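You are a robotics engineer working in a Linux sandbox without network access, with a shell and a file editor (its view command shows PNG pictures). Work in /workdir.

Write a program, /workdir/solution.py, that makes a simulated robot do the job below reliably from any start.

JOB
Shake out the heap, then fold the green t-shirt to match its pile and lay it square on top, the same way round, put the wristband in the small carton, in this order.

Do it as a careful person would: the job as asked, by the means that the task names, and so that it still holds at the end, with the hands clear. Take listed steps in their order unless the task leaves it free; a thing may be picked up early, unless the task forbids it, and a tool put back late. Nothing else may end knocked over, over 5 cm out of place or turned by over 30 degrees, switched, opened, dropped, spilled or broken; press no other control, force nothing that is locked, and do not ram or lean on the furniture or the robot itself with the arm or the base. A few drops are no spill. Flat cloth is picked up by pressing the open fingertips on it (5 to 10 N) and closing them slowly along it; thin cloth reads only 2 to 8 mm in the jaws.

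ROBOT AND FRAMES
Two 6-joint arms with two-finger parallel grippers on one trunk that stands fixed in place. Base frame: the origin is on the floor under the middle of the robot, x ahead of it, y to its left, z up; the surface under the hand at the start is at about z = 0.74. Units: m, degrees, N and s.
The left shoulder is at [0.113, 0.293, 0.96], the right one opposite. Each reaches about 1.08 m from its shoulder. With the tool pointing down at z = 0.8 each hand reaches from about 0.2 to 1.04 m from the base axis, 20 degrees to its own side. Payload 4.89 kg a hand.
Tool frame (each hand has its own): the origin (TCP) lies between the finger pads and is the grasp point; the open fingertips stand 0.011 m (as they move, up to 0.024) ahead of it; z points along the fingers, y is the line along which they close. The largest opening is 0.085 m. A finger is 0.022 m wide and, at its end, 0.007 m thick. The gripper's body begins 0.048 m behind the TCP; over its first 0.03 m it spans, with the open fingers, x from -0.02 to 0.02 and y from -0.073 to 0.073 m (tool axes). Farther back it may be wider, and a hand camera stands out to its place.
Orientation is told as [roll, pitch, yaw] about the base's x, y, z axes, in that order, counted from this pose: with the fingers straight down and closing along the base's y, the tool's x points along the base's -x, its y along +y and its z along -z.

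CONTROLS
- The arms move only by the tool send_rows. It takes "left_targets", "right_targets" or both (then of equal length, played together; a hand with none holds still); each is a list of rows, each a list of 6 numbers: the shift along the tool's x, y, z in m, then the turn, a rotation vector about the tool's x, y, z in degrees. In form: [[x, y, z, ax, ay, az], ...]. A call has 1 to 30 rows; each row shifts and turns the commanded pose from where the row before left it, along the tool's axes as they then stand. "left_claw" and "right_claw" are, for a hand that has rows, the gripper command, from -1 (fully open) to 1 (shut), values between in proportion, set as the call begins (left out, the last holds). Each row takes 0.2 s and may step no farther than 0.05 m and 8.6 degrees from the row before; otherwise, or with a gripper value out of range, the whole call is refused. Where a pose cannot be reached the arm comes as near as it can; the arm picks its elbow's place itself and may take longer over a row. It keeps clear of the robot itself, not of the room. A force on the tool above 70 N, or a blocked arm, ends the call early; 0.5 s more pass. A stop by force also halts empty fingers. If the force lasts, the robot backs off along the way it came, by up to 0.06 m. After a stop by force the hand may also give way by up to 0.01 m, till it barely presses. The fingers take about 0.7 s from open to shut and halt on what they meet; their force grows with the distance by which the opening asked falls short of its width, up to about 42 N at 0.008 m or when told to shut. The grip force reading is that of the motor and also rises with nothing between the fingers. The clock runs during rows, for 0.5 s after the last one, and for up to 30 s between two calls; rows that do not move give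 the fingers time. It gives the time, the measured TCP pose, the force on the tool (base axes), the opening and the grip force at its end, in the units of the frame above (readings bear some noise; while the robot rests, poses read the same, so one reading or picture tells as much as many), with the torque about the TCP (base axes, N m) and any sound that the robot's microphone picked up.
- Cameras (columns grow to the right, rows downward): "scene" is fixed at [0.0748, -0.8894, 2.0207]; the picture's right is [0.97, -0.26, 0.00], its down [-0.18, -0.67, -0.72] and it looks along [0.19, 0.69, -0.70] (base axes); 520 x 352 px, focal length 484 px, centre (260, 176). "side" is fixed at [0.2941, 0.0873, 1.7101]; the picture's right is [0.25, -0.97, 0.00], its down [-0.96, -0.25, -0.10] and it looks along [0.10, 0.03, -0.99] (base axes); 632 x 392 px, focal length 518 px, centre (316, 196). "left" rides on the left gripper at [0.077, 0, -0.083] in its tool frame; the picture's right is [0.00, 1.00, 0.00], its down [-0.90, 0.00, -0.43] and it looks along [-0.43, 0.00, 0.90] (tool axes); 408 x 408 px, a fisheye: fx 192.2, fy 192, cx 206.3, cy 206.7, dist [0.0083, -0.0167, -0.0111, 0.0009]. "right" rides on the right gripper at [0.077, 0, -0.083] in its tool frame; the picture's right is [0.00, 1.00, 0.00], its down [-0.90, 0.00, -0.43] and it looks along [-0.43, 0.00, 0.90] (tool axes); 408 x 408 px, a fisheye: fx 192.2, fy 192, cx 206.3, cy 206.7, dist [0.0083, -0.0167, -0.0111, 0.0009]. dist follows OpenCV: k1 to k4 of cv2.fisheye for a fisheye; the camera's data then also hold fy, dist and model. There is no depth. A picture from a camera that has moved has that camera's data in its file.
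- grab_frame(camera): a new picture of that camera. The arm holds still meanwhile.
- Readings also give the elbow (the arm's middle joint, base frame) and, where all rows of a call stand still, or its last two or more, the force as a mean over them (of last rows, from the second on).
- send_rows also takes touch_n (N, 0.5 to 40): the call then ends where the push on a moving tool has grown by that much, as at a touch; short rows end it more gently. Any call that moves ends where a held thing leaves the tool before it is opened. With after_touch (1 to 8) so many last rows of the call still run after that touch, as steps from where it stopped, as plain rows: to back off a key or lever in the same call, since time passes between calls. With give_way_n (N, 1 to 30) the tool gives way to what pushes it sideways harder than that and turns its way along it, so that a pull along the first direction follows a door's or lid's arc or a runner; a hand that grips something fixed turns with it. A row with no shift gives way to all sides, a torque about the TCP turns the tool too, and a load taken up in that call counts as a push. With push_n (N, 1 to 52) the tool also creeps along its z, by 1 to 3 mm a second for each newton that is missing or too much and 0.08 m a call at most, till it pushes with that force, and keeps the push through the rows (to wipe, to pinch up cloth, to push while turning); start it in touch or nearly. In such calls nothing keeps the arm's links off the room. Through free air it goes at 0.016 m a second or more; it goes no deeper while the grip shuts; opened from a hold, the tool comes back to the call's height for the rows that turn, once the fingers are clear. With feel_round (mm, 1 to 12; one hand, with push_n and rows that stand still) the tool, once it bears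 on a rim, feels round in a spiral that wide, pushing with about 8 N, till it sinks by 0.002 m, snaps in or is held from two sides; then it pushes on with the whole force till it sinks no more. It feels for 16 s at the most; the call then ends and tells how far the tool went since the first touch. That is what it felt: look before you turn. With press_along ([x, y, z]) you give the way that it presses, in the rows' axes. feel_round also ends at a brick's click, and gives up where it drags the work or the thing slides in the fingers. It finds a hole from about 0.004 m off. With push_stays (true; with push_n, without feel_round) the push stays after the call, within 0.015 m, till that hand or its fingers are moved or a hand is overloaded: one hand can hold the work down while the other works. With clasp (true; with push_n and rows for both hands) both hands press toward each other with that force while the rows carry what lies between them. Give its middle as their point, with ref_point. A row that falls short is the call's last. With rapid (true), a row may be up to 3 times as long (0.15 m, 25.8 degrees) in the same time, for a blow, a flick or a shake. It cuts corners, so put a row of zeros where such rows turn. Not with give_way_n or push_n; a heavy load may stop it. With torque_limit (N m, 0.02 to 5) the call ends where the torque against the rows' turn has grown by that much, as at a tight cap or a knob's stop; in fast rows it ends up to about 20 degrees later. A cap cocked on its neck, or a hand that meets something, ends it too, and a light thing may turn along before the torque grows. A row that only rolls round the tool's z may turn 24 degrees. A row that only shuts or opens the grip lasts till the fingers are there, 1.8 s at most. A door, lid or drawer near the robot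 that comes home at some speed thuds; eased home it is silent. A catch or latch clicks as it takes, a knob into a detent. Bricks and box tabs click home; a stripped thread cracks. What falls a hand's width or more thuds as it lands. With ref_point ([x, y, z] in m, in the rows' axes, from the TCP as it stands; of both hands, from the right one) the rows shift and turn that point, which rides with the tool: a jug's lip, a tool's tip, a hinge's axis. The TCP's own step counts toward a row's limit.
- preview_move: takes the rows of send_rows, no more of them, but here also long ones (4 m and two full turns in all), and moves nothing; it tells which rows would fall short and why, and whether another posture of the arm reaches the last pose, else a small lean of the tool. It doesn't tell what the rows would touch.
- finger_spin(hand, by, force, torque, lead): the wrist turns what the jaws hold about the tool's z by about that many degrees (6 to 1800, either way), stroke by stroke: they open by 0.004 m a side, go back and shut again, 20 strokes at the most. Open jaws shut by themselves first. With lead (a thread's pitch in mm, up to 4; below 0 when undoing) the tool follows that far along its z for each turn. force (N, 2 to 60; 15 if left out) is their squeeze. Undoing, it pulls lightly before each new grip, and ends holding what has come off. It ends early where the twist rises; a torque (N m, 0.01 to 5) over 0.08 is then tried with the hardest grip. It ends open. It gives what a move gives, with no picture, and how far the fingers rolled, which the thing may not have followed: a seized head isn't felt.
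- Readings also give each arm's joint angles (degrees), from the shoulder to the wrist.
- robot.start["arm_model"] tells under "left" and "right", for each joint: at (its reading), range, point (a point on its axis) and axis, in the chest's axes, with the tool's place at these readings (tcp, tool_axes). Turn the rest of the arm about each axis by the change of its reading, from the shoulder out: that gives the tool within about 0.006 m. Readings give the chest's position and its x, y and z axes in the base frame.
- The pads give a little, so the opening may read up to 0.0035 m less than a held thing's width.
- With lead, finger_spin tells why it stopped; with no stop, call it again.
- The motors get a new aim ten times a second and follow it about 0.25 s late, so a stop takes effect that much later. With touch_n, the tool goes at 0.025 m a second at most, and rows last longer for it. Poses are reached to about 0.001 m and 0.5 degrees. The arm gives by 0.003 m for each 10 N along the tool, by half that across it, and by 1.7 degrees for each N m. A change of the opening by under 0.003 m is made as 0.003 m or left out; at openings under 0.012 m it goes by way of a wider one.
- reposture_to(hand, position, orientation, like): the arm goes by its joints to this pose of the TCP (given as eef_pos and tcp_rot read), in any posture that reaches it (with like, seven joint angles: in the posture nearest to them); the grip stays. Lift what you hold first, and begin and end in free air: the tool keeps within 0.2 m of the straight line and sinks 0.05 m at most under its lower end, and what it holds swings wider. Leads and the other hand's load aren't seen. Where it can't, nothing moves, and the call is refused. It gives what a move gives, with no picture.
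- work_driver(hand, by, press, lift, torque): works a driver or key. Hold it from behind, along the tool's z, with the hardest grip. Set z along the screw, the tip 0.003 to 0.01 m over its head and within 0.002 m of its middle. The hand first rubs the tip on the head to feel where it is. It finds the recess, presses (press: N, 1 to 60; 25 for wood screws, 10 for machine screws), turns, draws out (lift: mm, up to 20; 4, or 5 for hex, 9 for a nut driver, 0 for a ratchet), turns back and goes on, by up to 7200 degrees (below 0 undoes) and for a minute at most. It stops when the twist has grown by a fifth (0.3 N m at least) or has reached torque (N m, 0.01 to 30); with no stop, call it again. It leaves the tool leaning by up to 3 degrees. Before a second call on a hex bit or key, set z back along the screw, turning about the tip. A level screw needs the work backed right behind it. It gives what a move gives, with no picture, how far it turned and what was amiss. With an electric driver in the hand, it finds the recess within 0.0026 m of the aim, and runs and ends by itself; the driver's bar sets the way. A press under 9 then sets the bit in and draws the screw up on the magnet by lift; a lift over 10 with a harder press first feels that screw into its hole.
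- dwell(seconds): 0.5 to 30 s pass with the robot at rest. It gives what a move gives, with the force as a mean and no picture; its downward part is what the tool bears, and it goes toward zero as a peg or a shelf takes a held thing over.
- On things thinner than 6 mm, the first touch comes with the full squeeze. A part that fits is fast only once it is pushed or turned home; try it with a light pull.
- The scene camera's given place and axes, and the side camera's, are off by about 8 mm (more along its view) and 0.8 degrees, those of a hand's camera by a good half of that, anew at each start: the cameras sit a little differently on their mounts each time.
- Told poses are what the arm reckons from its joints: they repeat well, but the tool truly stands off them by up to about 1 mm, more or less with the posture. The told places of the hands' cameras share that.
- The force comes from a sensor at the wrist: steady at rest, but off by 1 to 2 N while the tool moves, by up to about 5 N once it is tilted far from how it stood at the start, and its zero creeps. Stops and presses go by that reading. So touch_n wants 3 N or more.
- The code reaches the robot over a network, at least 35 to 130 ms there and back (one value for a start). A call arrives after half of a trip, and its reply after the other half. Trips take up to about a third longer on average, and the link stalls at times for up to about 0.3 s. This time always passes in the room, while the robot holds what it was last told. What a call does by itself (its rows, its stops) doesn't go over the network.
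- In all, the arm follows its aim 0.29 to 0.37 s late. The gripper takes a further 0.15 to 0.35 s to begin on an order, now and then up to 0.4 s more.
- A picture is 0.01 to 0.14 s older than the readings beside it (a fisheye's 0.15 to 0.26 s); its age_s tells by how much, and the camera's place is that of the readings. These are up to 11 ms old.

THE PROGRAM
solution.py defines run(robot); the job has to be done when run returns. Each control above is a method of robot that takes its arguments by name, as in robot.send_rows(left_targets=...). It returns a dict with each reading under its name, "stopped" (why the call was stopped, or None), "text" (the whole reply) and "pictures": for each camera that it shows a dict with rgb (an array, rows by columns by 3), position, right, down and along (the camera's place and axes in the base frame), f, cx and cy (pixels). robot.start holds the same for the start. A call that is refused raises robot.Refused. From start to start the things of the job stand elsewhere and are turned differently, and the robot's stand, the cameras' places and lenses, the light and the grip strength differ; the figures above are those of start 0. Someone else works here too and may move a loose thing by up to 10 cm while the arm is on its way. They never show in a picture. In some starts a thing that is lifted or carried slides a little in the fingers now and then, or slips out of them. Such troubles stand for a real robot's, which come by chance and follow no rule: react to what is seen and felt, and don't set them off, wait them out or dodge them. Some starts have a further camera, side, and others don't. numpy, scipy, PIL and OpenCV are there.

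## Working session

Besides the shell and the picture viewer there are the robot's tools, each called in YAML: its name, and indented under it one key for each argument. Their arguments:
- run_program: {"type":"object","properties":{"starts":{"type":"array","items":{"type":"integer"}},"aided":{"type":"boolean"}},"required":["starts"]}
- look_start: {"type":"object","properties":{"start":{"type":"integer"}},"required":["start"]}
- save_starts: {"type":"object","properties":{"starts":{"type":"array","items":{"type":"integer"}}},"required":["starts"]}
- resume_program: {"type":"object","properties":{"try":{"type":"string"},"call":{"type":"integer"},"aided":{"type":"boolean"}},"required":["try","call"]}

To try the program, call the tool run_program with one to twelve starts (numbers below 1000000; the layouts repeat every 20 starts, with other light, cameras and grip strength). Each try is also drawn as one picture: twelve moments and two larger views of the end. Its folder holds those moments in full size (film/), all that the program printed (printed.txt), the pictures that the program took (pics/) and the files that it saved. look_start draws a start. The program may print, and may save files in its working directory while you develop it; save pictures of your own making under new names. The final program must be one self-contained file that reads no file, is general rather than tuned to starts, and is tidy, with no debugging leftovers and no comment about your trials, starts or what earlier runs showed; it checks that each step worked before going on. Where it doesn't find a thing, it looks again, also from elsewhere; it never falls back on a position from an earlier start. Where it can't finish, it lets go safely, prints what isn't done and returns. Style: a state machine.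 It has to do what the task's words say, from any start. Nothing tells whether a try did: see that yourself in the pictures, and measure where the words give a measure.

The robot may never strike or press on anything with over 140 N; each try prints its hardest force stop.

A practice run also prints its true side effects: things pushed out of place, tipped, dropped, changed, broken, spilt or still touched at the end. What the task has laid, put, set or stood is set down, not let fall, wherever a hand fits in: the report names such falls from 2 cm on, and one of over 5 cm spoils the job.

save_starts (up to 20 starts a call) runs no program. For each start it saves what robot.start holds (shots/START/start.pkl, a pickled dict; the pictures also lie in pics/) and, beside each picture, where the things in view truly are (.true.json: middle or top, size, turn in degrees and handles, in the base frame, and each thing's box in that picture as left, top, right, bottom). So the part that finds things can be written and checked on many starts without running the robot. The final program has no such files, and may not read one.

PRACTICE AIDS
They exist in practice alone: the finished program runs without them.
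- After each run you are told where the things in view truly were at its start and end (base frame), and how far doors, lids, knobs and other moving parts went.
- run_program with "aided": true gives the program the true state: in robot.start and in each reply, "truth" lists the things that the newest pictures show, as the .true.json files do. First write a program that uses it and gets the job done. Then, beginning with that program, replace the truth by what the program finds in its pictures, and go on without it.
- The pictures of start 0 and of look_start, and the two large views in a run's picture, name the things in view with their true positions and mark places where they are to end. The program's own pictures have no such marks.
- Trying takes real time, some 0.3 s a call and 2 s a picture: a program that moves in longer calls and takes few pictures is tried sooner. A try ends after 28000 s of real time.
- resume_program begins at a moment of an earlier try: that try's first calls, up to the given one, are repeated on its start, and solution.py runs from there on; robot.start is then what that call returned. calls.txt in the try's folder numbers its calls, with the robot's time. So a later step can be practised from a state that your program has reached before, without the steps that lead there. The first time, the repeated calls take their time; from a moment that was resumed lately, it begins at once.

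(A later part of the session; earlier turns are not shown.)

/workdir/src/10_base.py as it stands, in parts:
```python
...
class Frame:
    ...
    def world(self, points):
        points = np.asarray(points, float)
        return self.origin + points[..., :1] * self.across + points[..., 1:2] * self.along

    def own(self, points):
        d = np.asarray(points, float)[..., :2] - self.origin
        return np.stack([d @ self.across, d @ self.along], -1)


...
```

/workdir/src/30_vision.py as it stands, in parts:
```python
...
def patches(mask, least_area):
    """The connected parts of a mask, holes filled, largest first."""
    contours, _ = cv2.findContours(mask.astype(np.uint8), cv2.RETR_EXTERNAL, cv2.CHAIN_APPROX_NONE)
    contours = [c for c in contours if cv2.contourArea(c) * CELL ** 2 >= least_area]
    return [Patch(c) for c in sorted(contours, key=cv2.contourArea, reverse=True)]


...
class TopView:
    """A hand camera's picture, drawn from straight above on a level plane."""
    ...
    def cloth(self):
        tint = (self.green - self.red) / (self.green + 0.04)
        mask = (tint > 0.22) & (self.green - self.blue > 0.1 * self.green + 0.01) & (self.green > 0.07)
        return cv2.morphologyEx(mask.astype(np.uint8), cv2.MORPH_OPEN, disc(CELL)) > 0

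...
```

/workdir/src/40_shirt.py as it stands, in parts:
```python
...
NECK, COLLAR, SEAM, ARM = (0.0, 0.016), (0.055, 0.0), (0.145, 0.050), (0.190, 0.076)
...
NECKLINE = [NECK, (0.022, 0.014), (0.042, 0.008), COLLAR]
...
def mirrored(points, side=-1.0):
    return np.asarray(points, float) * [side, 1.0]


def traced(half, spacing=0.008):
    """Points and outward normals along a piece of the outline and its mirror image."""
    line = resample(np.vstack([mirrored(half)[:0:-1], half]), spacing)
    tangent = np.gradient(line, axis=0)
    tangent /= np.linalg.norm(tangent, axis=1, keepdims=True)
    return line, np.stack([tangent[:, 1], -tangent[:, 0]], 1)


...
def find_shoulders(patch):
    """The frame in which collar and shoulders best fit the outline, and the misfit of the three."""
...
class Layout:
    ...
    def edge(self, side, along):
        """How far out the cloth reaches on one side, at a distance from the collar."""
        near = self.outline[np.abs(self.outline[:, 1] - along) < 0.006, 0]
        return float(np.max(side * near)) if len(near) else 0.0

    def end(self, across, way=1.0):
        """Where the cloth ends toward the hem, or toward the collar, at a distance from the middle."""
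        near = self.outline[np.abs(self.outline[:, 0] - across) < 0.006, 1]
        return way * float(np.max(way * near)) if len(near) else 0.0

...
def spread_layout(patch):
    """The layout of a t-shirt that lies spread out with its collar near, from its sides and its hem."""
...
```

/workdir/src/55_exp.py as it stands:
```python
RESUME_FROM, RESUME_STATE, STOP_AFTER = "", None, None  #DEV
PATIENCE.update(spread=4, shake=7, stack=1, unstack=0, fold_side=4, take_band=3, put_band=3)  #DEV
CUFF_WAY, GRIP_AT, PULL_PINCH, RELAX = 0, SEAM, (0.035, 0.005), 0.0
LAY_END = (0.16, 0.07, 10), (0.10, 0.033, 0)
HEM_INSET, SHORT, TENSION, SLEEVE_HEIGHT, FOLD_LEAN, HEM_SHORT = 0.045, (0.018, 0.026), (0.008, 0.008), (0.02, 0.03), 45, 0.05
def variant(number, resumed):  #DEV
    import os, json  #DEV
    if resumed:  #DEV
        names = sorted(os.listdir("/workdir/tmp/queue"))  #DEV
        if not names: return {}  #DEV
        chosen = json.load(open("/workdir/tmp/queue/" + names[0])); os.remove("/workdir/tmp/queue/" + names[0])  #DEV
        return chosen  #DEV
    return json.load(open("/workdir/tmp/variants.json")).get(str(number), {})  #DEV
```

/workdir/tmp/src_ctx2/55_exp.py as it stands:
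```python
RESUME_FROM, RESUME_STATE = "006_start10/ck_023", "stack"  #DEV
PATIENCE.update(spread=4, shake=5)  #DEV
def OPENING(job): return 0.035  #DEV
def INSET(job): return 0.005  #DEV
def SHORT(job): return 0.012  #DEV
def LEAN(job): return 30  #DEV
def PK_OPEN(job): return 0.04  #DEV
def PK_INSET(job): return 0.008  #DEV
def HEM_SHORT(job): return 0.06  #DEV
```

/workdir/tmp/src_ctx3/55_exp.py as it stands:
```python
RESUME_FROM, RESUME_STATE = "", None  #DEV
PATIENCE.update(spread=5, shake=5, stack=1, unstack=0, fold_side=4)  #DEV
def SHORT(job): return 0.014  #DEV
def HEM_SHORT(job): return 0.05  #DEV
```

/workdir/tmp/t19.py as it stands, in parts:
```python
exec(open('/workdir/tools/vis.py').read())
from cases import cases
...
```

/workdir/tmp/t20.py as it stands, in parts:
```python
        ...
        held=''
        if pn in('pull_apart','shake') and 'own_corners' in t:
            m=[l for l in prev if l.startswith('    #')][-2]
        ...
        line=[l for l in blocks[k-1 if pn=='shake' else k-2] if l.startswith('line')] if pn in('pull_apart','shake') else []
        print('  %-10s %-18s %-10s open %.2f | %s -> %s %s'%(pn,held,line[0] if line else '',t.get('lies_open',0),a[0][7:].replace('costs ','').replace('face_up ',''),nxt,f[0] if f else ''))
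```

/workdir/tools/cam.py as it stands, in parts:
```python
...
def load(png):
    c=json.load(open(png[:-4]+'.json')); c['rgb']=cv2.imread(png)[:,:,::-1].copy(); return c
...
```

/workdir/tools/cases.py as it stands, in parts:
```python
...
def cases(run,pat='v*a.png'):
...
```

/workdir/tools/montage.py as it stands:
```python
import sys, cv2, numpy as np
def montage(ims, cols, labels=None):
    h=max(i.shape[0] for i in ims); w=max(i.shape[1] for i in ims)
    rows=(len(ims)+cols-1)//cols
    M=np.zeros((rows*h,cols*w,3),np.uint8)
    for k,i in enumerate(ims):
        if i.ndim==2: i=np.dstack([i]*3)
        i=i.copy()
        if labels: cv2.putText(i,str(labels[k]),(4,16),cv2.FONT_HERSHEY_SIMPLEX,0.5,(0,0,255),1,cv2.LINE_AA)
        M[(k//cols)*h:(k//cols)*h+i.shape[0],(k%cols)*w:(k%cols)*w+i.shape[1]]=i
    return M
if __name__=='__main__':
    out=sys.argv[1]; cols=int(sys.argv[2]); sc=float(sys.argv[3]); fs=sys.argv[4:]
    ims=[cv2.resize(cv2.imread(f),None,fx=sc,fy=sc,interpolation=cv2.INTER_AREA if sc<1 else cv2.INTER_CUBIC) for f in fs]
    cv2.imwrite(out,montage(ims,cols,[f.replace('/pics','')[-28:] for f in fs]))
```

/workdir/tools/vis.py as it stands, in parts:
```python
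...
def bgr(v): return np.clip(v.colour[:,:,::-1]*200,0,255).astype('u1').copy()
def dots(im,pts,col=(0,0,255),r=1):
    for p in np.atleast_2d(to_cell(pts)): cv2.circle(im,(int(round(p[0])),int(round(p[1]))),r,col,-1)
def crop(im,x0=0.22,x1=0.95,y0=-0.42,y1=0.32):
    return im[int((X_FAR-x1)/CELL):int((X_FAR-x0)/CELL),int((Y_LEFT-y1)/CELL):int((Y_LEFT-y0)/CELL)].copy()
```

```bash
cd /workdir; python - <<'E'
import cv2,glob,sys
sys.path.insert(0,'tools')
from montage import montage
ims=[];lab=[]
for f in ('v158g','v168g','v177g'):
    ims.append(cv2.resize(cv2.imread(f'runs/018_start1/{f}.png')[60:420,0:400],None,fx=1.6,fy=1.6,interpolation=cv2.INTER_CUBIC)); lab.append(f)
cv2.imwrite('tmp/m.png',montage(ims,3,lab))
E
grep -h -o 'F\[[^]]*\]' runs/018_*/log.txt | awk -F'[][, ]+' '{z=$4; if (z>22) print}' | wc -l; grep -n -E 'F\[[-0-9]+, [-0-9]+, ([2-9][2-9]|[3-9][0-9])\]' runs/018_*/log.txt | cut -c1-200; cat tmp/t14.py
```

```text
3
runs/018_start1/log.txt:151:    #122 t243.4 r2006 l [0.619, 0.047, 0.769] [0, 0, 16] w2.7 F[-2, 4, 22] 
runs/018_start1/log.txt:184:    #147 t294.2 r2223 l [0.343, 0.122, 0.766] [1, 0, -82] w3.2 F[-2, 3, 27] r [0.338, -0.176, 0.766] [0, 0, 83] w3.2 F[2, 0, 9] 
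runs/018_start1/log.txt:203:    #159 t320.4 r2309 l [0.406, 0.206, 0.765] [0, 0, -4] w35.2 F[-8, 0, 30] r [0.719, 0.117, 0.764] [0, 0, -4] w35.6 F[0, 1, 5] 
runs/018_start1/log.txt:244:    #170 t342.3 r2378 l [0.408, 0.214, 0.766] [0, 0, -3] w3.6 F[-8, 2, 38] r [0.722, 0.122, 0.765] [0, 0, -3] w2.4 F[2, -1, 5] 
# kinematic dry run of the folding, stacking and band states over extreme layouts
import sys,os,glob,json; sys.path.insert(0,'/workdir/tools')
from mock import *
globals().update(G)
os.chdir('/workdir/tmp/mock')
def poly(fr,half): return patches(filled(fr.world(np.vstack([half,mirrored(half)[::-1]]))),0)[0]
class V: 
    colour=np.zeros(GRID.shape[:2]+(3,))
def trial(near,mid,pile,yaw,ang=0,dy=0):
    for f in glob.glob('*'): os.remove(f)
    global GAP; GAP=[]
    m=Mock(10,[]); m.gaps=GAP; m.grab_frame=lambda camera: dict(pictures={camera:None}); J=Job(m); J.draw=lambda *a,**k:None; J.arms.truth=None
    J.room.near,J.room.far,J.room.left=near,near+0.8,mid+0.59; J.middle=mid
    J.things=np.array([[0.5,mid+0.28]]); J.pile,J.pile_size,J.pile_top=Frame(pile,yaw),np.array([0.209,0.233]),0.781
    J.arms.move({h:J.look_pose(h) for h in HANDS},step=FAST)
    fr=Frame((J.room.front+0.03,mid+dy),ang); half=np.array(NECKLINE+[SEAM,ARM,CUFF_TOP,CUFF_LOW,ARMPIT,HEM]); strip=np.array(NECKLINE+[(0.105,0.028),(0.105,0.472)])
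    flat=poly(fr,half); one=patches(filled(fr.world(np.vstack([strip,mirrored(half)[::-1]]))),0)[0]
    seq=[one,poly(fr,strip),poly(fr,strip),poly(fr,np.array([(0.105,0),(0.105,0.235)]))]
    J.find_shirt=lambda *a: seq.pop(0); J.find_pile=lambda: True
    J.layout=Layout(flat,fr); J.sides=[1,-1]; st=J.fold_side
    try:
        while st.__name__!='inspect': name=st.__name__; st=st()
        res='ok'
    except Setback as e: res=f'{name} {J.sides}: {e}'
    print([round(min(g for g,t in GAP[a:b]),3) for a,b in ((0,len(GAP)),)],min(GAP)[1],near,mid,pile,yaw,ang,res,[l for l in open('log.txt').read().split('\n') if l.startswith(('lean','hands'))])
for a in [(0.23,-0.045,(0.41,-0.46),7),(0.18,-0.04,(0.365,-0.44),-5),(0.18,-0.04,(0.365,-0.44),10),(0.23,-0.01,(0.44,-0.42),26),(0.23,-0.04,(0.445,-0.455),-8),(0.285,-0.04,(0.475,-0.46),0),(0.285,0.055,(0.475,-0.35),0),(0.285,0.055,(0.475,-0.35),0,5),(0.285,-0.04,(0.475,-0.46),0,-5)]: trial(*a)
```

View /workdir/tmp/m.png

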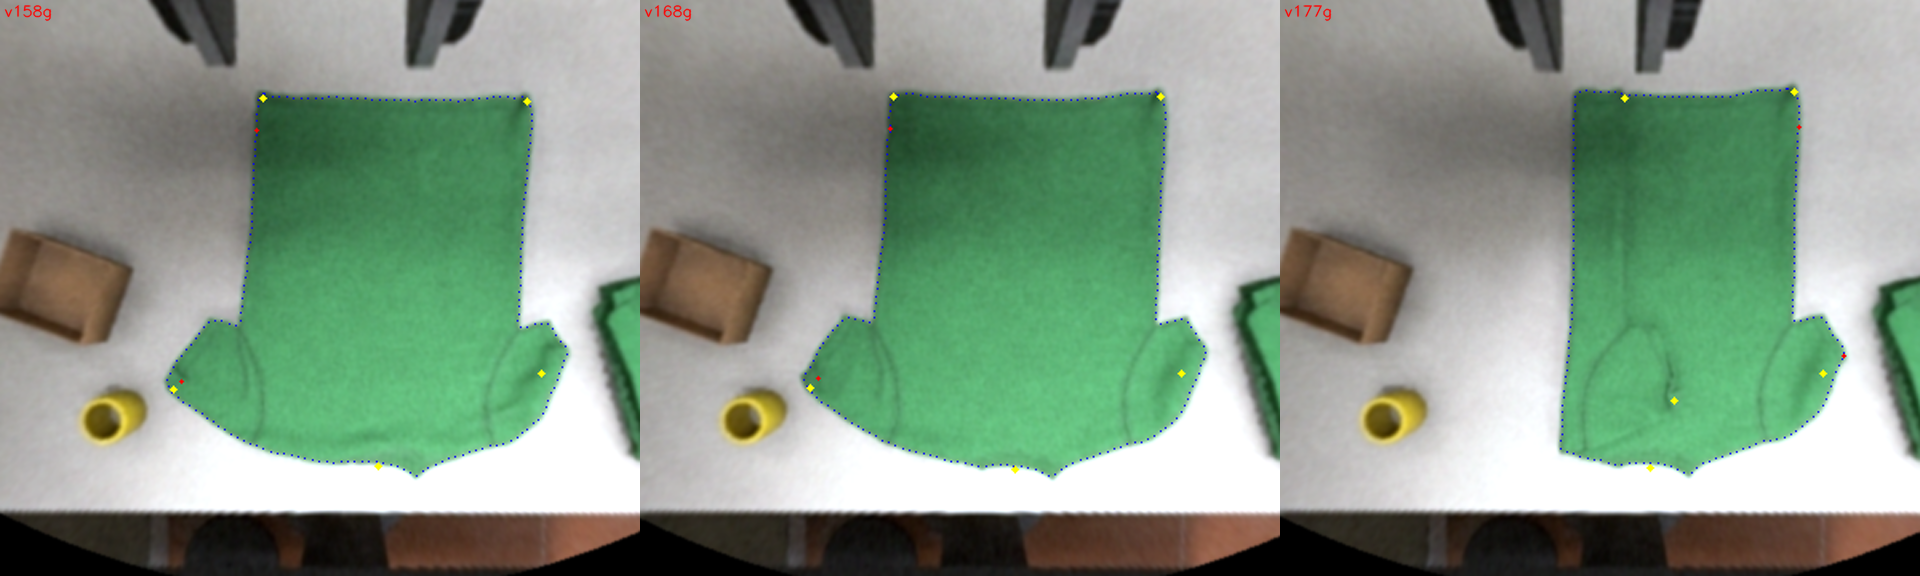

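```bash
cd /workdir; cat tools/vis.py tools/cases.py tools/mock.py tools/build.py tools/ed.py; head -30 runs/018_start0/calls.txt | cut -c1-200; ls runs/018_start0/pics | grep true | head -3
```

```text
import sys,glob,time; sys.path.insert(0,'/workdir/tools')
from cam import load
from montage import montage
for f in ('10_base','30_vision','40_shirt','50_things'): exec(open(f'/workdir/src/{f}.py').read())
def bgr(v): return np.clip(v.colour[:,:,::-1]*200,0,255).astype('u1').copy()
def dots(im,pts,col=(0,0,255),r=1):
    for p in np.atleast_2d(to_cell(pts)): cv2.circle(im,(int(round(p[0])),int(round(p[1]))),r,col,-1)
def crop(im,x0=0.22,x1=0.95,y0=-0.42,y1=0.32):
    return im[int((X_FAR-x1)/CELL):int((X_FAR-x0)/CELL),int((Y_LEFT-y1)/CELL):int((Y_LEFT-y0)/CELL)].copy()
# collects the assess looks of runs: (start, call, picture file, room, pile, truth)
import re,pickle,os,json,glob,io,ast
class U(pickle.Unpickler):
    def find_class(s,m,n):
        return object if m=='<run_path>' else super().find_class(m,n)
def cases(run,pat='v*a.png'):
    out=[]
    for d in sorted(glob.glob(f'/workdir/runs/{run}_*'),key=lambda d:int(d.split('start')[1])):
        calls=[l.split() for l in open(d+'/calls.txt')]
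        grabs=[int(c[0]) for c in calls if c[3]=='grab_frame']
        pics=sorted(f for f in glob.glob(d+'/pics/*.png') if not os.path.basename(f).startswith('000'))
        if len(pics)!=len(grabs): print('mismatch',d,len(pics),len(grabs)); continue
        cks=sorted(glob.glob(d+'/ck_*.pkl'))
        log=open(d+'/log.txt').read().split('\n')
        truths=[ast.literal_eval(log[i-1].split('truth',1)[1].strip()) if 'truth' in log[i-1] else None for i,l in enumerate(log) if l.startswith('assess area')]
        for k,f in enumerate(sorted(glob.glob(d+'/'+pat))):
            n=int(os.path.basename(f)[1:4])
            ck=pickle.load(open([c for c in cks if int(c[-7:-4])<=n][-1],'rb'))
            out.append(dict(start=int(d.split('start')[1]),call=n,pic=pics[grabs.index(n)],room=ck[3],job=ck[4],truth=truths[k] if k<len(truths) and pat=='v*a.png' else None))
    return out
# kinematic mock robot: replays given pictures
import sys,pickle,os,numpy as np
sys.path.insert(0,'/workdir/tools')
from cam import load
from scipy.spatial.transform import Rotation as Rot
G={}; exec(open('/workdir/solution.py').read(),G)
class Mock:
    class Refused(Exception): pass
    def __init__(s,layout,pics):
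        s.start=pickle.load(open(f'/workdir/shots/{layout}/start.pkl','rb')); s.r={k:v for k,v in s.start.items() if k!='pictures'}
        s.A=G['Arms'](s,G['Room']()); s.pose=dict(s.A.pose); s.q={h:s.A.angles(h) for h in G['HANDS']}; s.pics=list(pics); s.t=0
    def reply(s,stop=None):
        for h in s.pose:
            p,R=s.pose[h]; s.r[h+'_eef_pos']=p.tolist(); s.r[h+'_tcp_rot']=Rot.from_matrix(R@G['TOOL_DOWN']).as_euler('xyz',degrees=True).tolist()
            q=s.q[h]; s.r[h+'_joint angles']=[q[0],q[1],0,*q[2:]]
        s.r['time_s']=s.t; s.r['stopped']=stop; s.r['text']=''; return dict(s.r)
    def send_rows(s,**k):
        stop=None; track={h:[s.q[h]] for h in s.pose}
        for h in s.pose:
            rows=k.get(h+'_targets')
            if not rows: continue
            assert len(rows)<=30
            for r in rows:
                m=3 if k.get('rapid') else 1
                assert np.linalg.norm(r[:3])<=0.05*m and np.linalg.norm(r[3:])<=8.6*m,r
                p,R=s.pose[h]; s.pose[h]=(p+R@r[:3],R@Rot.from_rotvec(r[3:],degrees=True).as_matrix())
                s.q[h]=s.A.arm[h].solve(*s.pose[h],s.q[h]); assert s.q[h] is not None; track[h].append(s.q[h])
                if 'touch_n' in k and s.pose[h][0][2]<(0.8055 if s.pose[h][0][1]<-0.3 and s.pose[h][0][0]<0.62 else 0.765): stop='touch'; break
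            if h+'_claw' in k: s.r[h+'_gripper_width']=max((1-k[h+'_claw'])/2*0.085,0.004 if 'touch_n' in k or s.pose[h][0][2]<0.78 else 0)
            n=len(rows)
        s.t+=0.2*n+0.6
        if hasattr(s,'gaps'):
            for i in range(n+1):
                a,b=[s.A.arm[h].balls(track[h][min(i,len(track[h])-1)]) for h in s.pose]
                s.gaps.append(((np.linalg.norm(a[:,None,:3]-b[None,:,:3],axis=2)-a[:,None,3]-b[None,:,3]).min(),(round(s.t),i,s.pose['left'][0].round(2).tolist())))
        return s.reply(stop)
    def dwell(s,seconds): return s.reply()
    def grab_frame(s,camera):
        r=s.reply(); r['pictures']={camera:load(s.pics.pop(0)) if camera in s.pose else None}; return r
import glob,sys,re
final='final' in sys.argv
out=[]
for f in sorted(glob.glob('/workdir/src/[0-9]*.py')):
    for l in open(f):
        t=l.rstrip('\n')
        if t.endswith('#DEV'):
            if not final: out.append(t)
        elif t.endswith('#FINAL'):
            if final: out.append(t[:-6].rstrip())
        else: out.append(t)
s='\n'.join(out)+'\n'
if final:
    s=re.sub(r'\n{4,}','\n\n\n',s); s=re.sub(r'\n\n\n(    )',r'\n\n\1',s).lstrip('\n')
open(sys.argv[2] if len(sys.argv)>2 else '/workdir/solution.py','w').write(s)
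compile(s,'s','exec'); print(len(s.split('\n')),'lines')
class Ed:
    def __init__(s,p): s.p='/workdir/src/'+p; s.s=open(s.p).read()
    def rep(s,a,b):
        assert s.s.count(a)==1,(a,s.s.count(a)); s.s=s.s.replace(a,b); s.save()
    def between(s,a,b,new):
        assert s.s.count(a)==1,(a,s.s.count(a))
        i=s.s.index(a); j=s.s.index(b,i); s.s=s.s[:i]+new+s.s[j:]; s.save()
    def save(s): open(s.p,'w').write(s.s)
1 2.8 s send_rows
2 3.9 s dwell
3 4.0 s grab_frame
4 4.1 s grab_frame
5 6.3 s send_rows
6 7.4 s dwell
7 7.5 s grab_frame
8 9.4 s send_rows
9 12.5 s send_rows
10 15.7 s send_rows
11 16.8 s dwell
12 16.9 s grab_frame
13 17.0 s grab_frame
14 18.8 s send_rows
15 22.0 s send_rows
16 23.7 s send_rows
17 28.3 s send_rows
18 32.0 s send_rows
19 33.1 s dwell
20 33.2 s grab_frame
21 34.8 s send_rows
22 36.9 s send_rows
23 38.0 s dwell
24 38.0 s grab_frame
25 38.2 s grab_frame
26 39.9 s send_rows
27 42.6 s send_rows
28 45.0 s send_rows
29 49.4 s send_rows
30 54.0 s send_rows
```

```bash
cd /workdir; cat > tmp/t21.py <<'E'
# flat shirts: centre line estimates against the truth
exec(open('/workdir/tools/vis.py').read()); exec(open('/workdir/tools/cases.py').read())
exec(open('/workdir/src/55_exp.py').read())
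def say(*a): pass
ims=[];lab=[]
for run in sys.argv[1:]:
  for c in cases(run):
    t=c['truth']
    if not t or t['lies_open']<0.88: continue
    v=TopView(load(c['pic']),c['room']['table']+0.003)
    P=max([p for p in patches(v.cloth(),0.1)],key=lambda p:p.area)
    L=spread_layout(P); f,costs,_=find_shoulders(P)
    if abs(f.angle)>30: continue
    oc=np.array(t['own_corners'])[:,:2]; hem=L.frame.own(oc[:2].mean(0)); neck=L.frame.own(np.array(t['neck'][:2]))
    fs=L.frame.own(f.world(NECK))
    w=np.mean([L.edge(1,a)+L.edge(-1,a) for a in (0.24,0.34,0.44)])
    top = mirrored(NECKLINE[-1:] + [SEAM])[::-1].tolist() + [NECK, COLLAR, SEAM]
    lacking = np.mean([L.end(across, -1) - along for across, along in top])
    print(c['start'],c['call'],'true hem',(1000*hem).round(),'neck',(1000*neck).round(),'fit neck',(1000*fs).round(),costs.round(2),'| body err',round(1000*(hem[0]-neck[0])),'fit err',round(1000*(fs[0]+hem[0]-neck[0])),'| w',round(w,3),'lack',round(lacking,3),'true len',round(hem[1]-neck[1],3))
    im=bgr(v); dots(im,L.frame.world([[0,a] for a in np.linspace(0,0.47,30)])); dots(im,f.world(traced(NECKLINE+[SEAM])[0]),(255,0,0),0); dots(im,np.vstack([oc,t['neck'][:2]]),(0,255,255),2)
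    ims.append(crop(im,0.22,0.85,-0.36,0.3)); lab.append(f"{c['start']} {c['call']}")
cv2.imwrite('tmp/m.png',montage(ims,6,lab))
E
python tmp/t21.py 018
```

```text
0 58 true hem [  6. 472.] neck [-6. 16.] fit neck [-2. 26.] [0.45 0.35 0.42] | body err 12 fit err 10 | w 0.331 lack 0.01 true len 0.456
1 145 true hem [ -0. 470.] neck [-8.  7.] fit neck [-4. 13.] [0.4  0.41 0.43] | body err 8 fit err 4 | w 0.34 lack -0.005 true len 0.463
1 158 true hem [  0. 472.] neck [-9. 13.] fit neck [ 1. 19.] [0.41 0.37 0.42] | body err 9 fit err 10 | w 0.342 lack -0.001 true len 0.458
1 168 true hem [  1. 475.] neck [-9.  9.] fit neck [ 1. 14.] [0.38 0.39 0.43] | body err 10 fit err 11 | w 0.347 lack -0.001 true len 0.466
10 82 true hem [ -6. 478.] neck [-9. 17.] fit neck [-7. 19.] [0.36 0.43 0.33] | body err 3 fit err -4 | w 0.336 lack 0.004 true len 0.46
11 85 true hem [  1. 477.] neck [-4. 18.] fit neck [-12.  12.] [0.24 0.33 0.34] | body err 4 fit err -8 | w 0.334 lack -0.006 true len 0.459
13 90 true hem [  6. 481.] neck [-7. 17.] fit neck [-7. 11.] [0.32 0.35 0.41] | body err 13 fit err 6 | w 0.331 lack -0.004 true len 0.464
14 44 true hem [ 17. 446.] neck [14. 14.] fit neck [ 9. 11.] [0.31 0.36 0.17] | body err 3 fit err 12 | w 0.336 lack -0.007 true len 0.432
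15 95 true hem [ -0. 467.] neck [-10.   5.] fit neck [-9. 15.] [0.3  0.48 0.3 ] | body err 10 fit err 0 | w 0.337 lack 0.001 true len 0.462
16 67 true hem [ -1. 480.] neck [-17.  23.] fit neck [-17.  23.] [0.26 0.31 0.34] | body err 16 fit err -1 | w 0.335 lack 0.008 true len 0.457
18 56 true hem [ 15. 469.] neck [-3. 15.] fit neck [-2. 25.] [0.45 0.59 0.36] | body err 18 fit err 15 | w 0.335 lack 0.006 true len 0.455
19 97 true hem [  3. 470.] neck [-0.  9.] fit neck [-4.  5.] [0.25 0.4  0.25] | body err 3 fit err -1 | w 0.346 lack -0.013 true len 0.461
19 109 true hem [  4. 455.] neck [ 0. 15.] fit neck [-0. 11.] [0.28 0.44 0.23] | body err 4 fit err 4 | w 0.347 lack -0.007 true len 0.44
19 140 true hem [ 10. 472.] neck [ 6. 10.] fit neck [-0.  5.] [0.21 0.41 0.21] | body err 4 fit err 3 | w 0.342 lack -0.014 true len 0.462
19 152 true hem [ 24. 450.] neck [4. 2.] fit neck [-3. -4.] [0.21 0.45 0.21] | body err 20 fit err 17 | w 0.347 lack -0.023 true len 0.448
```

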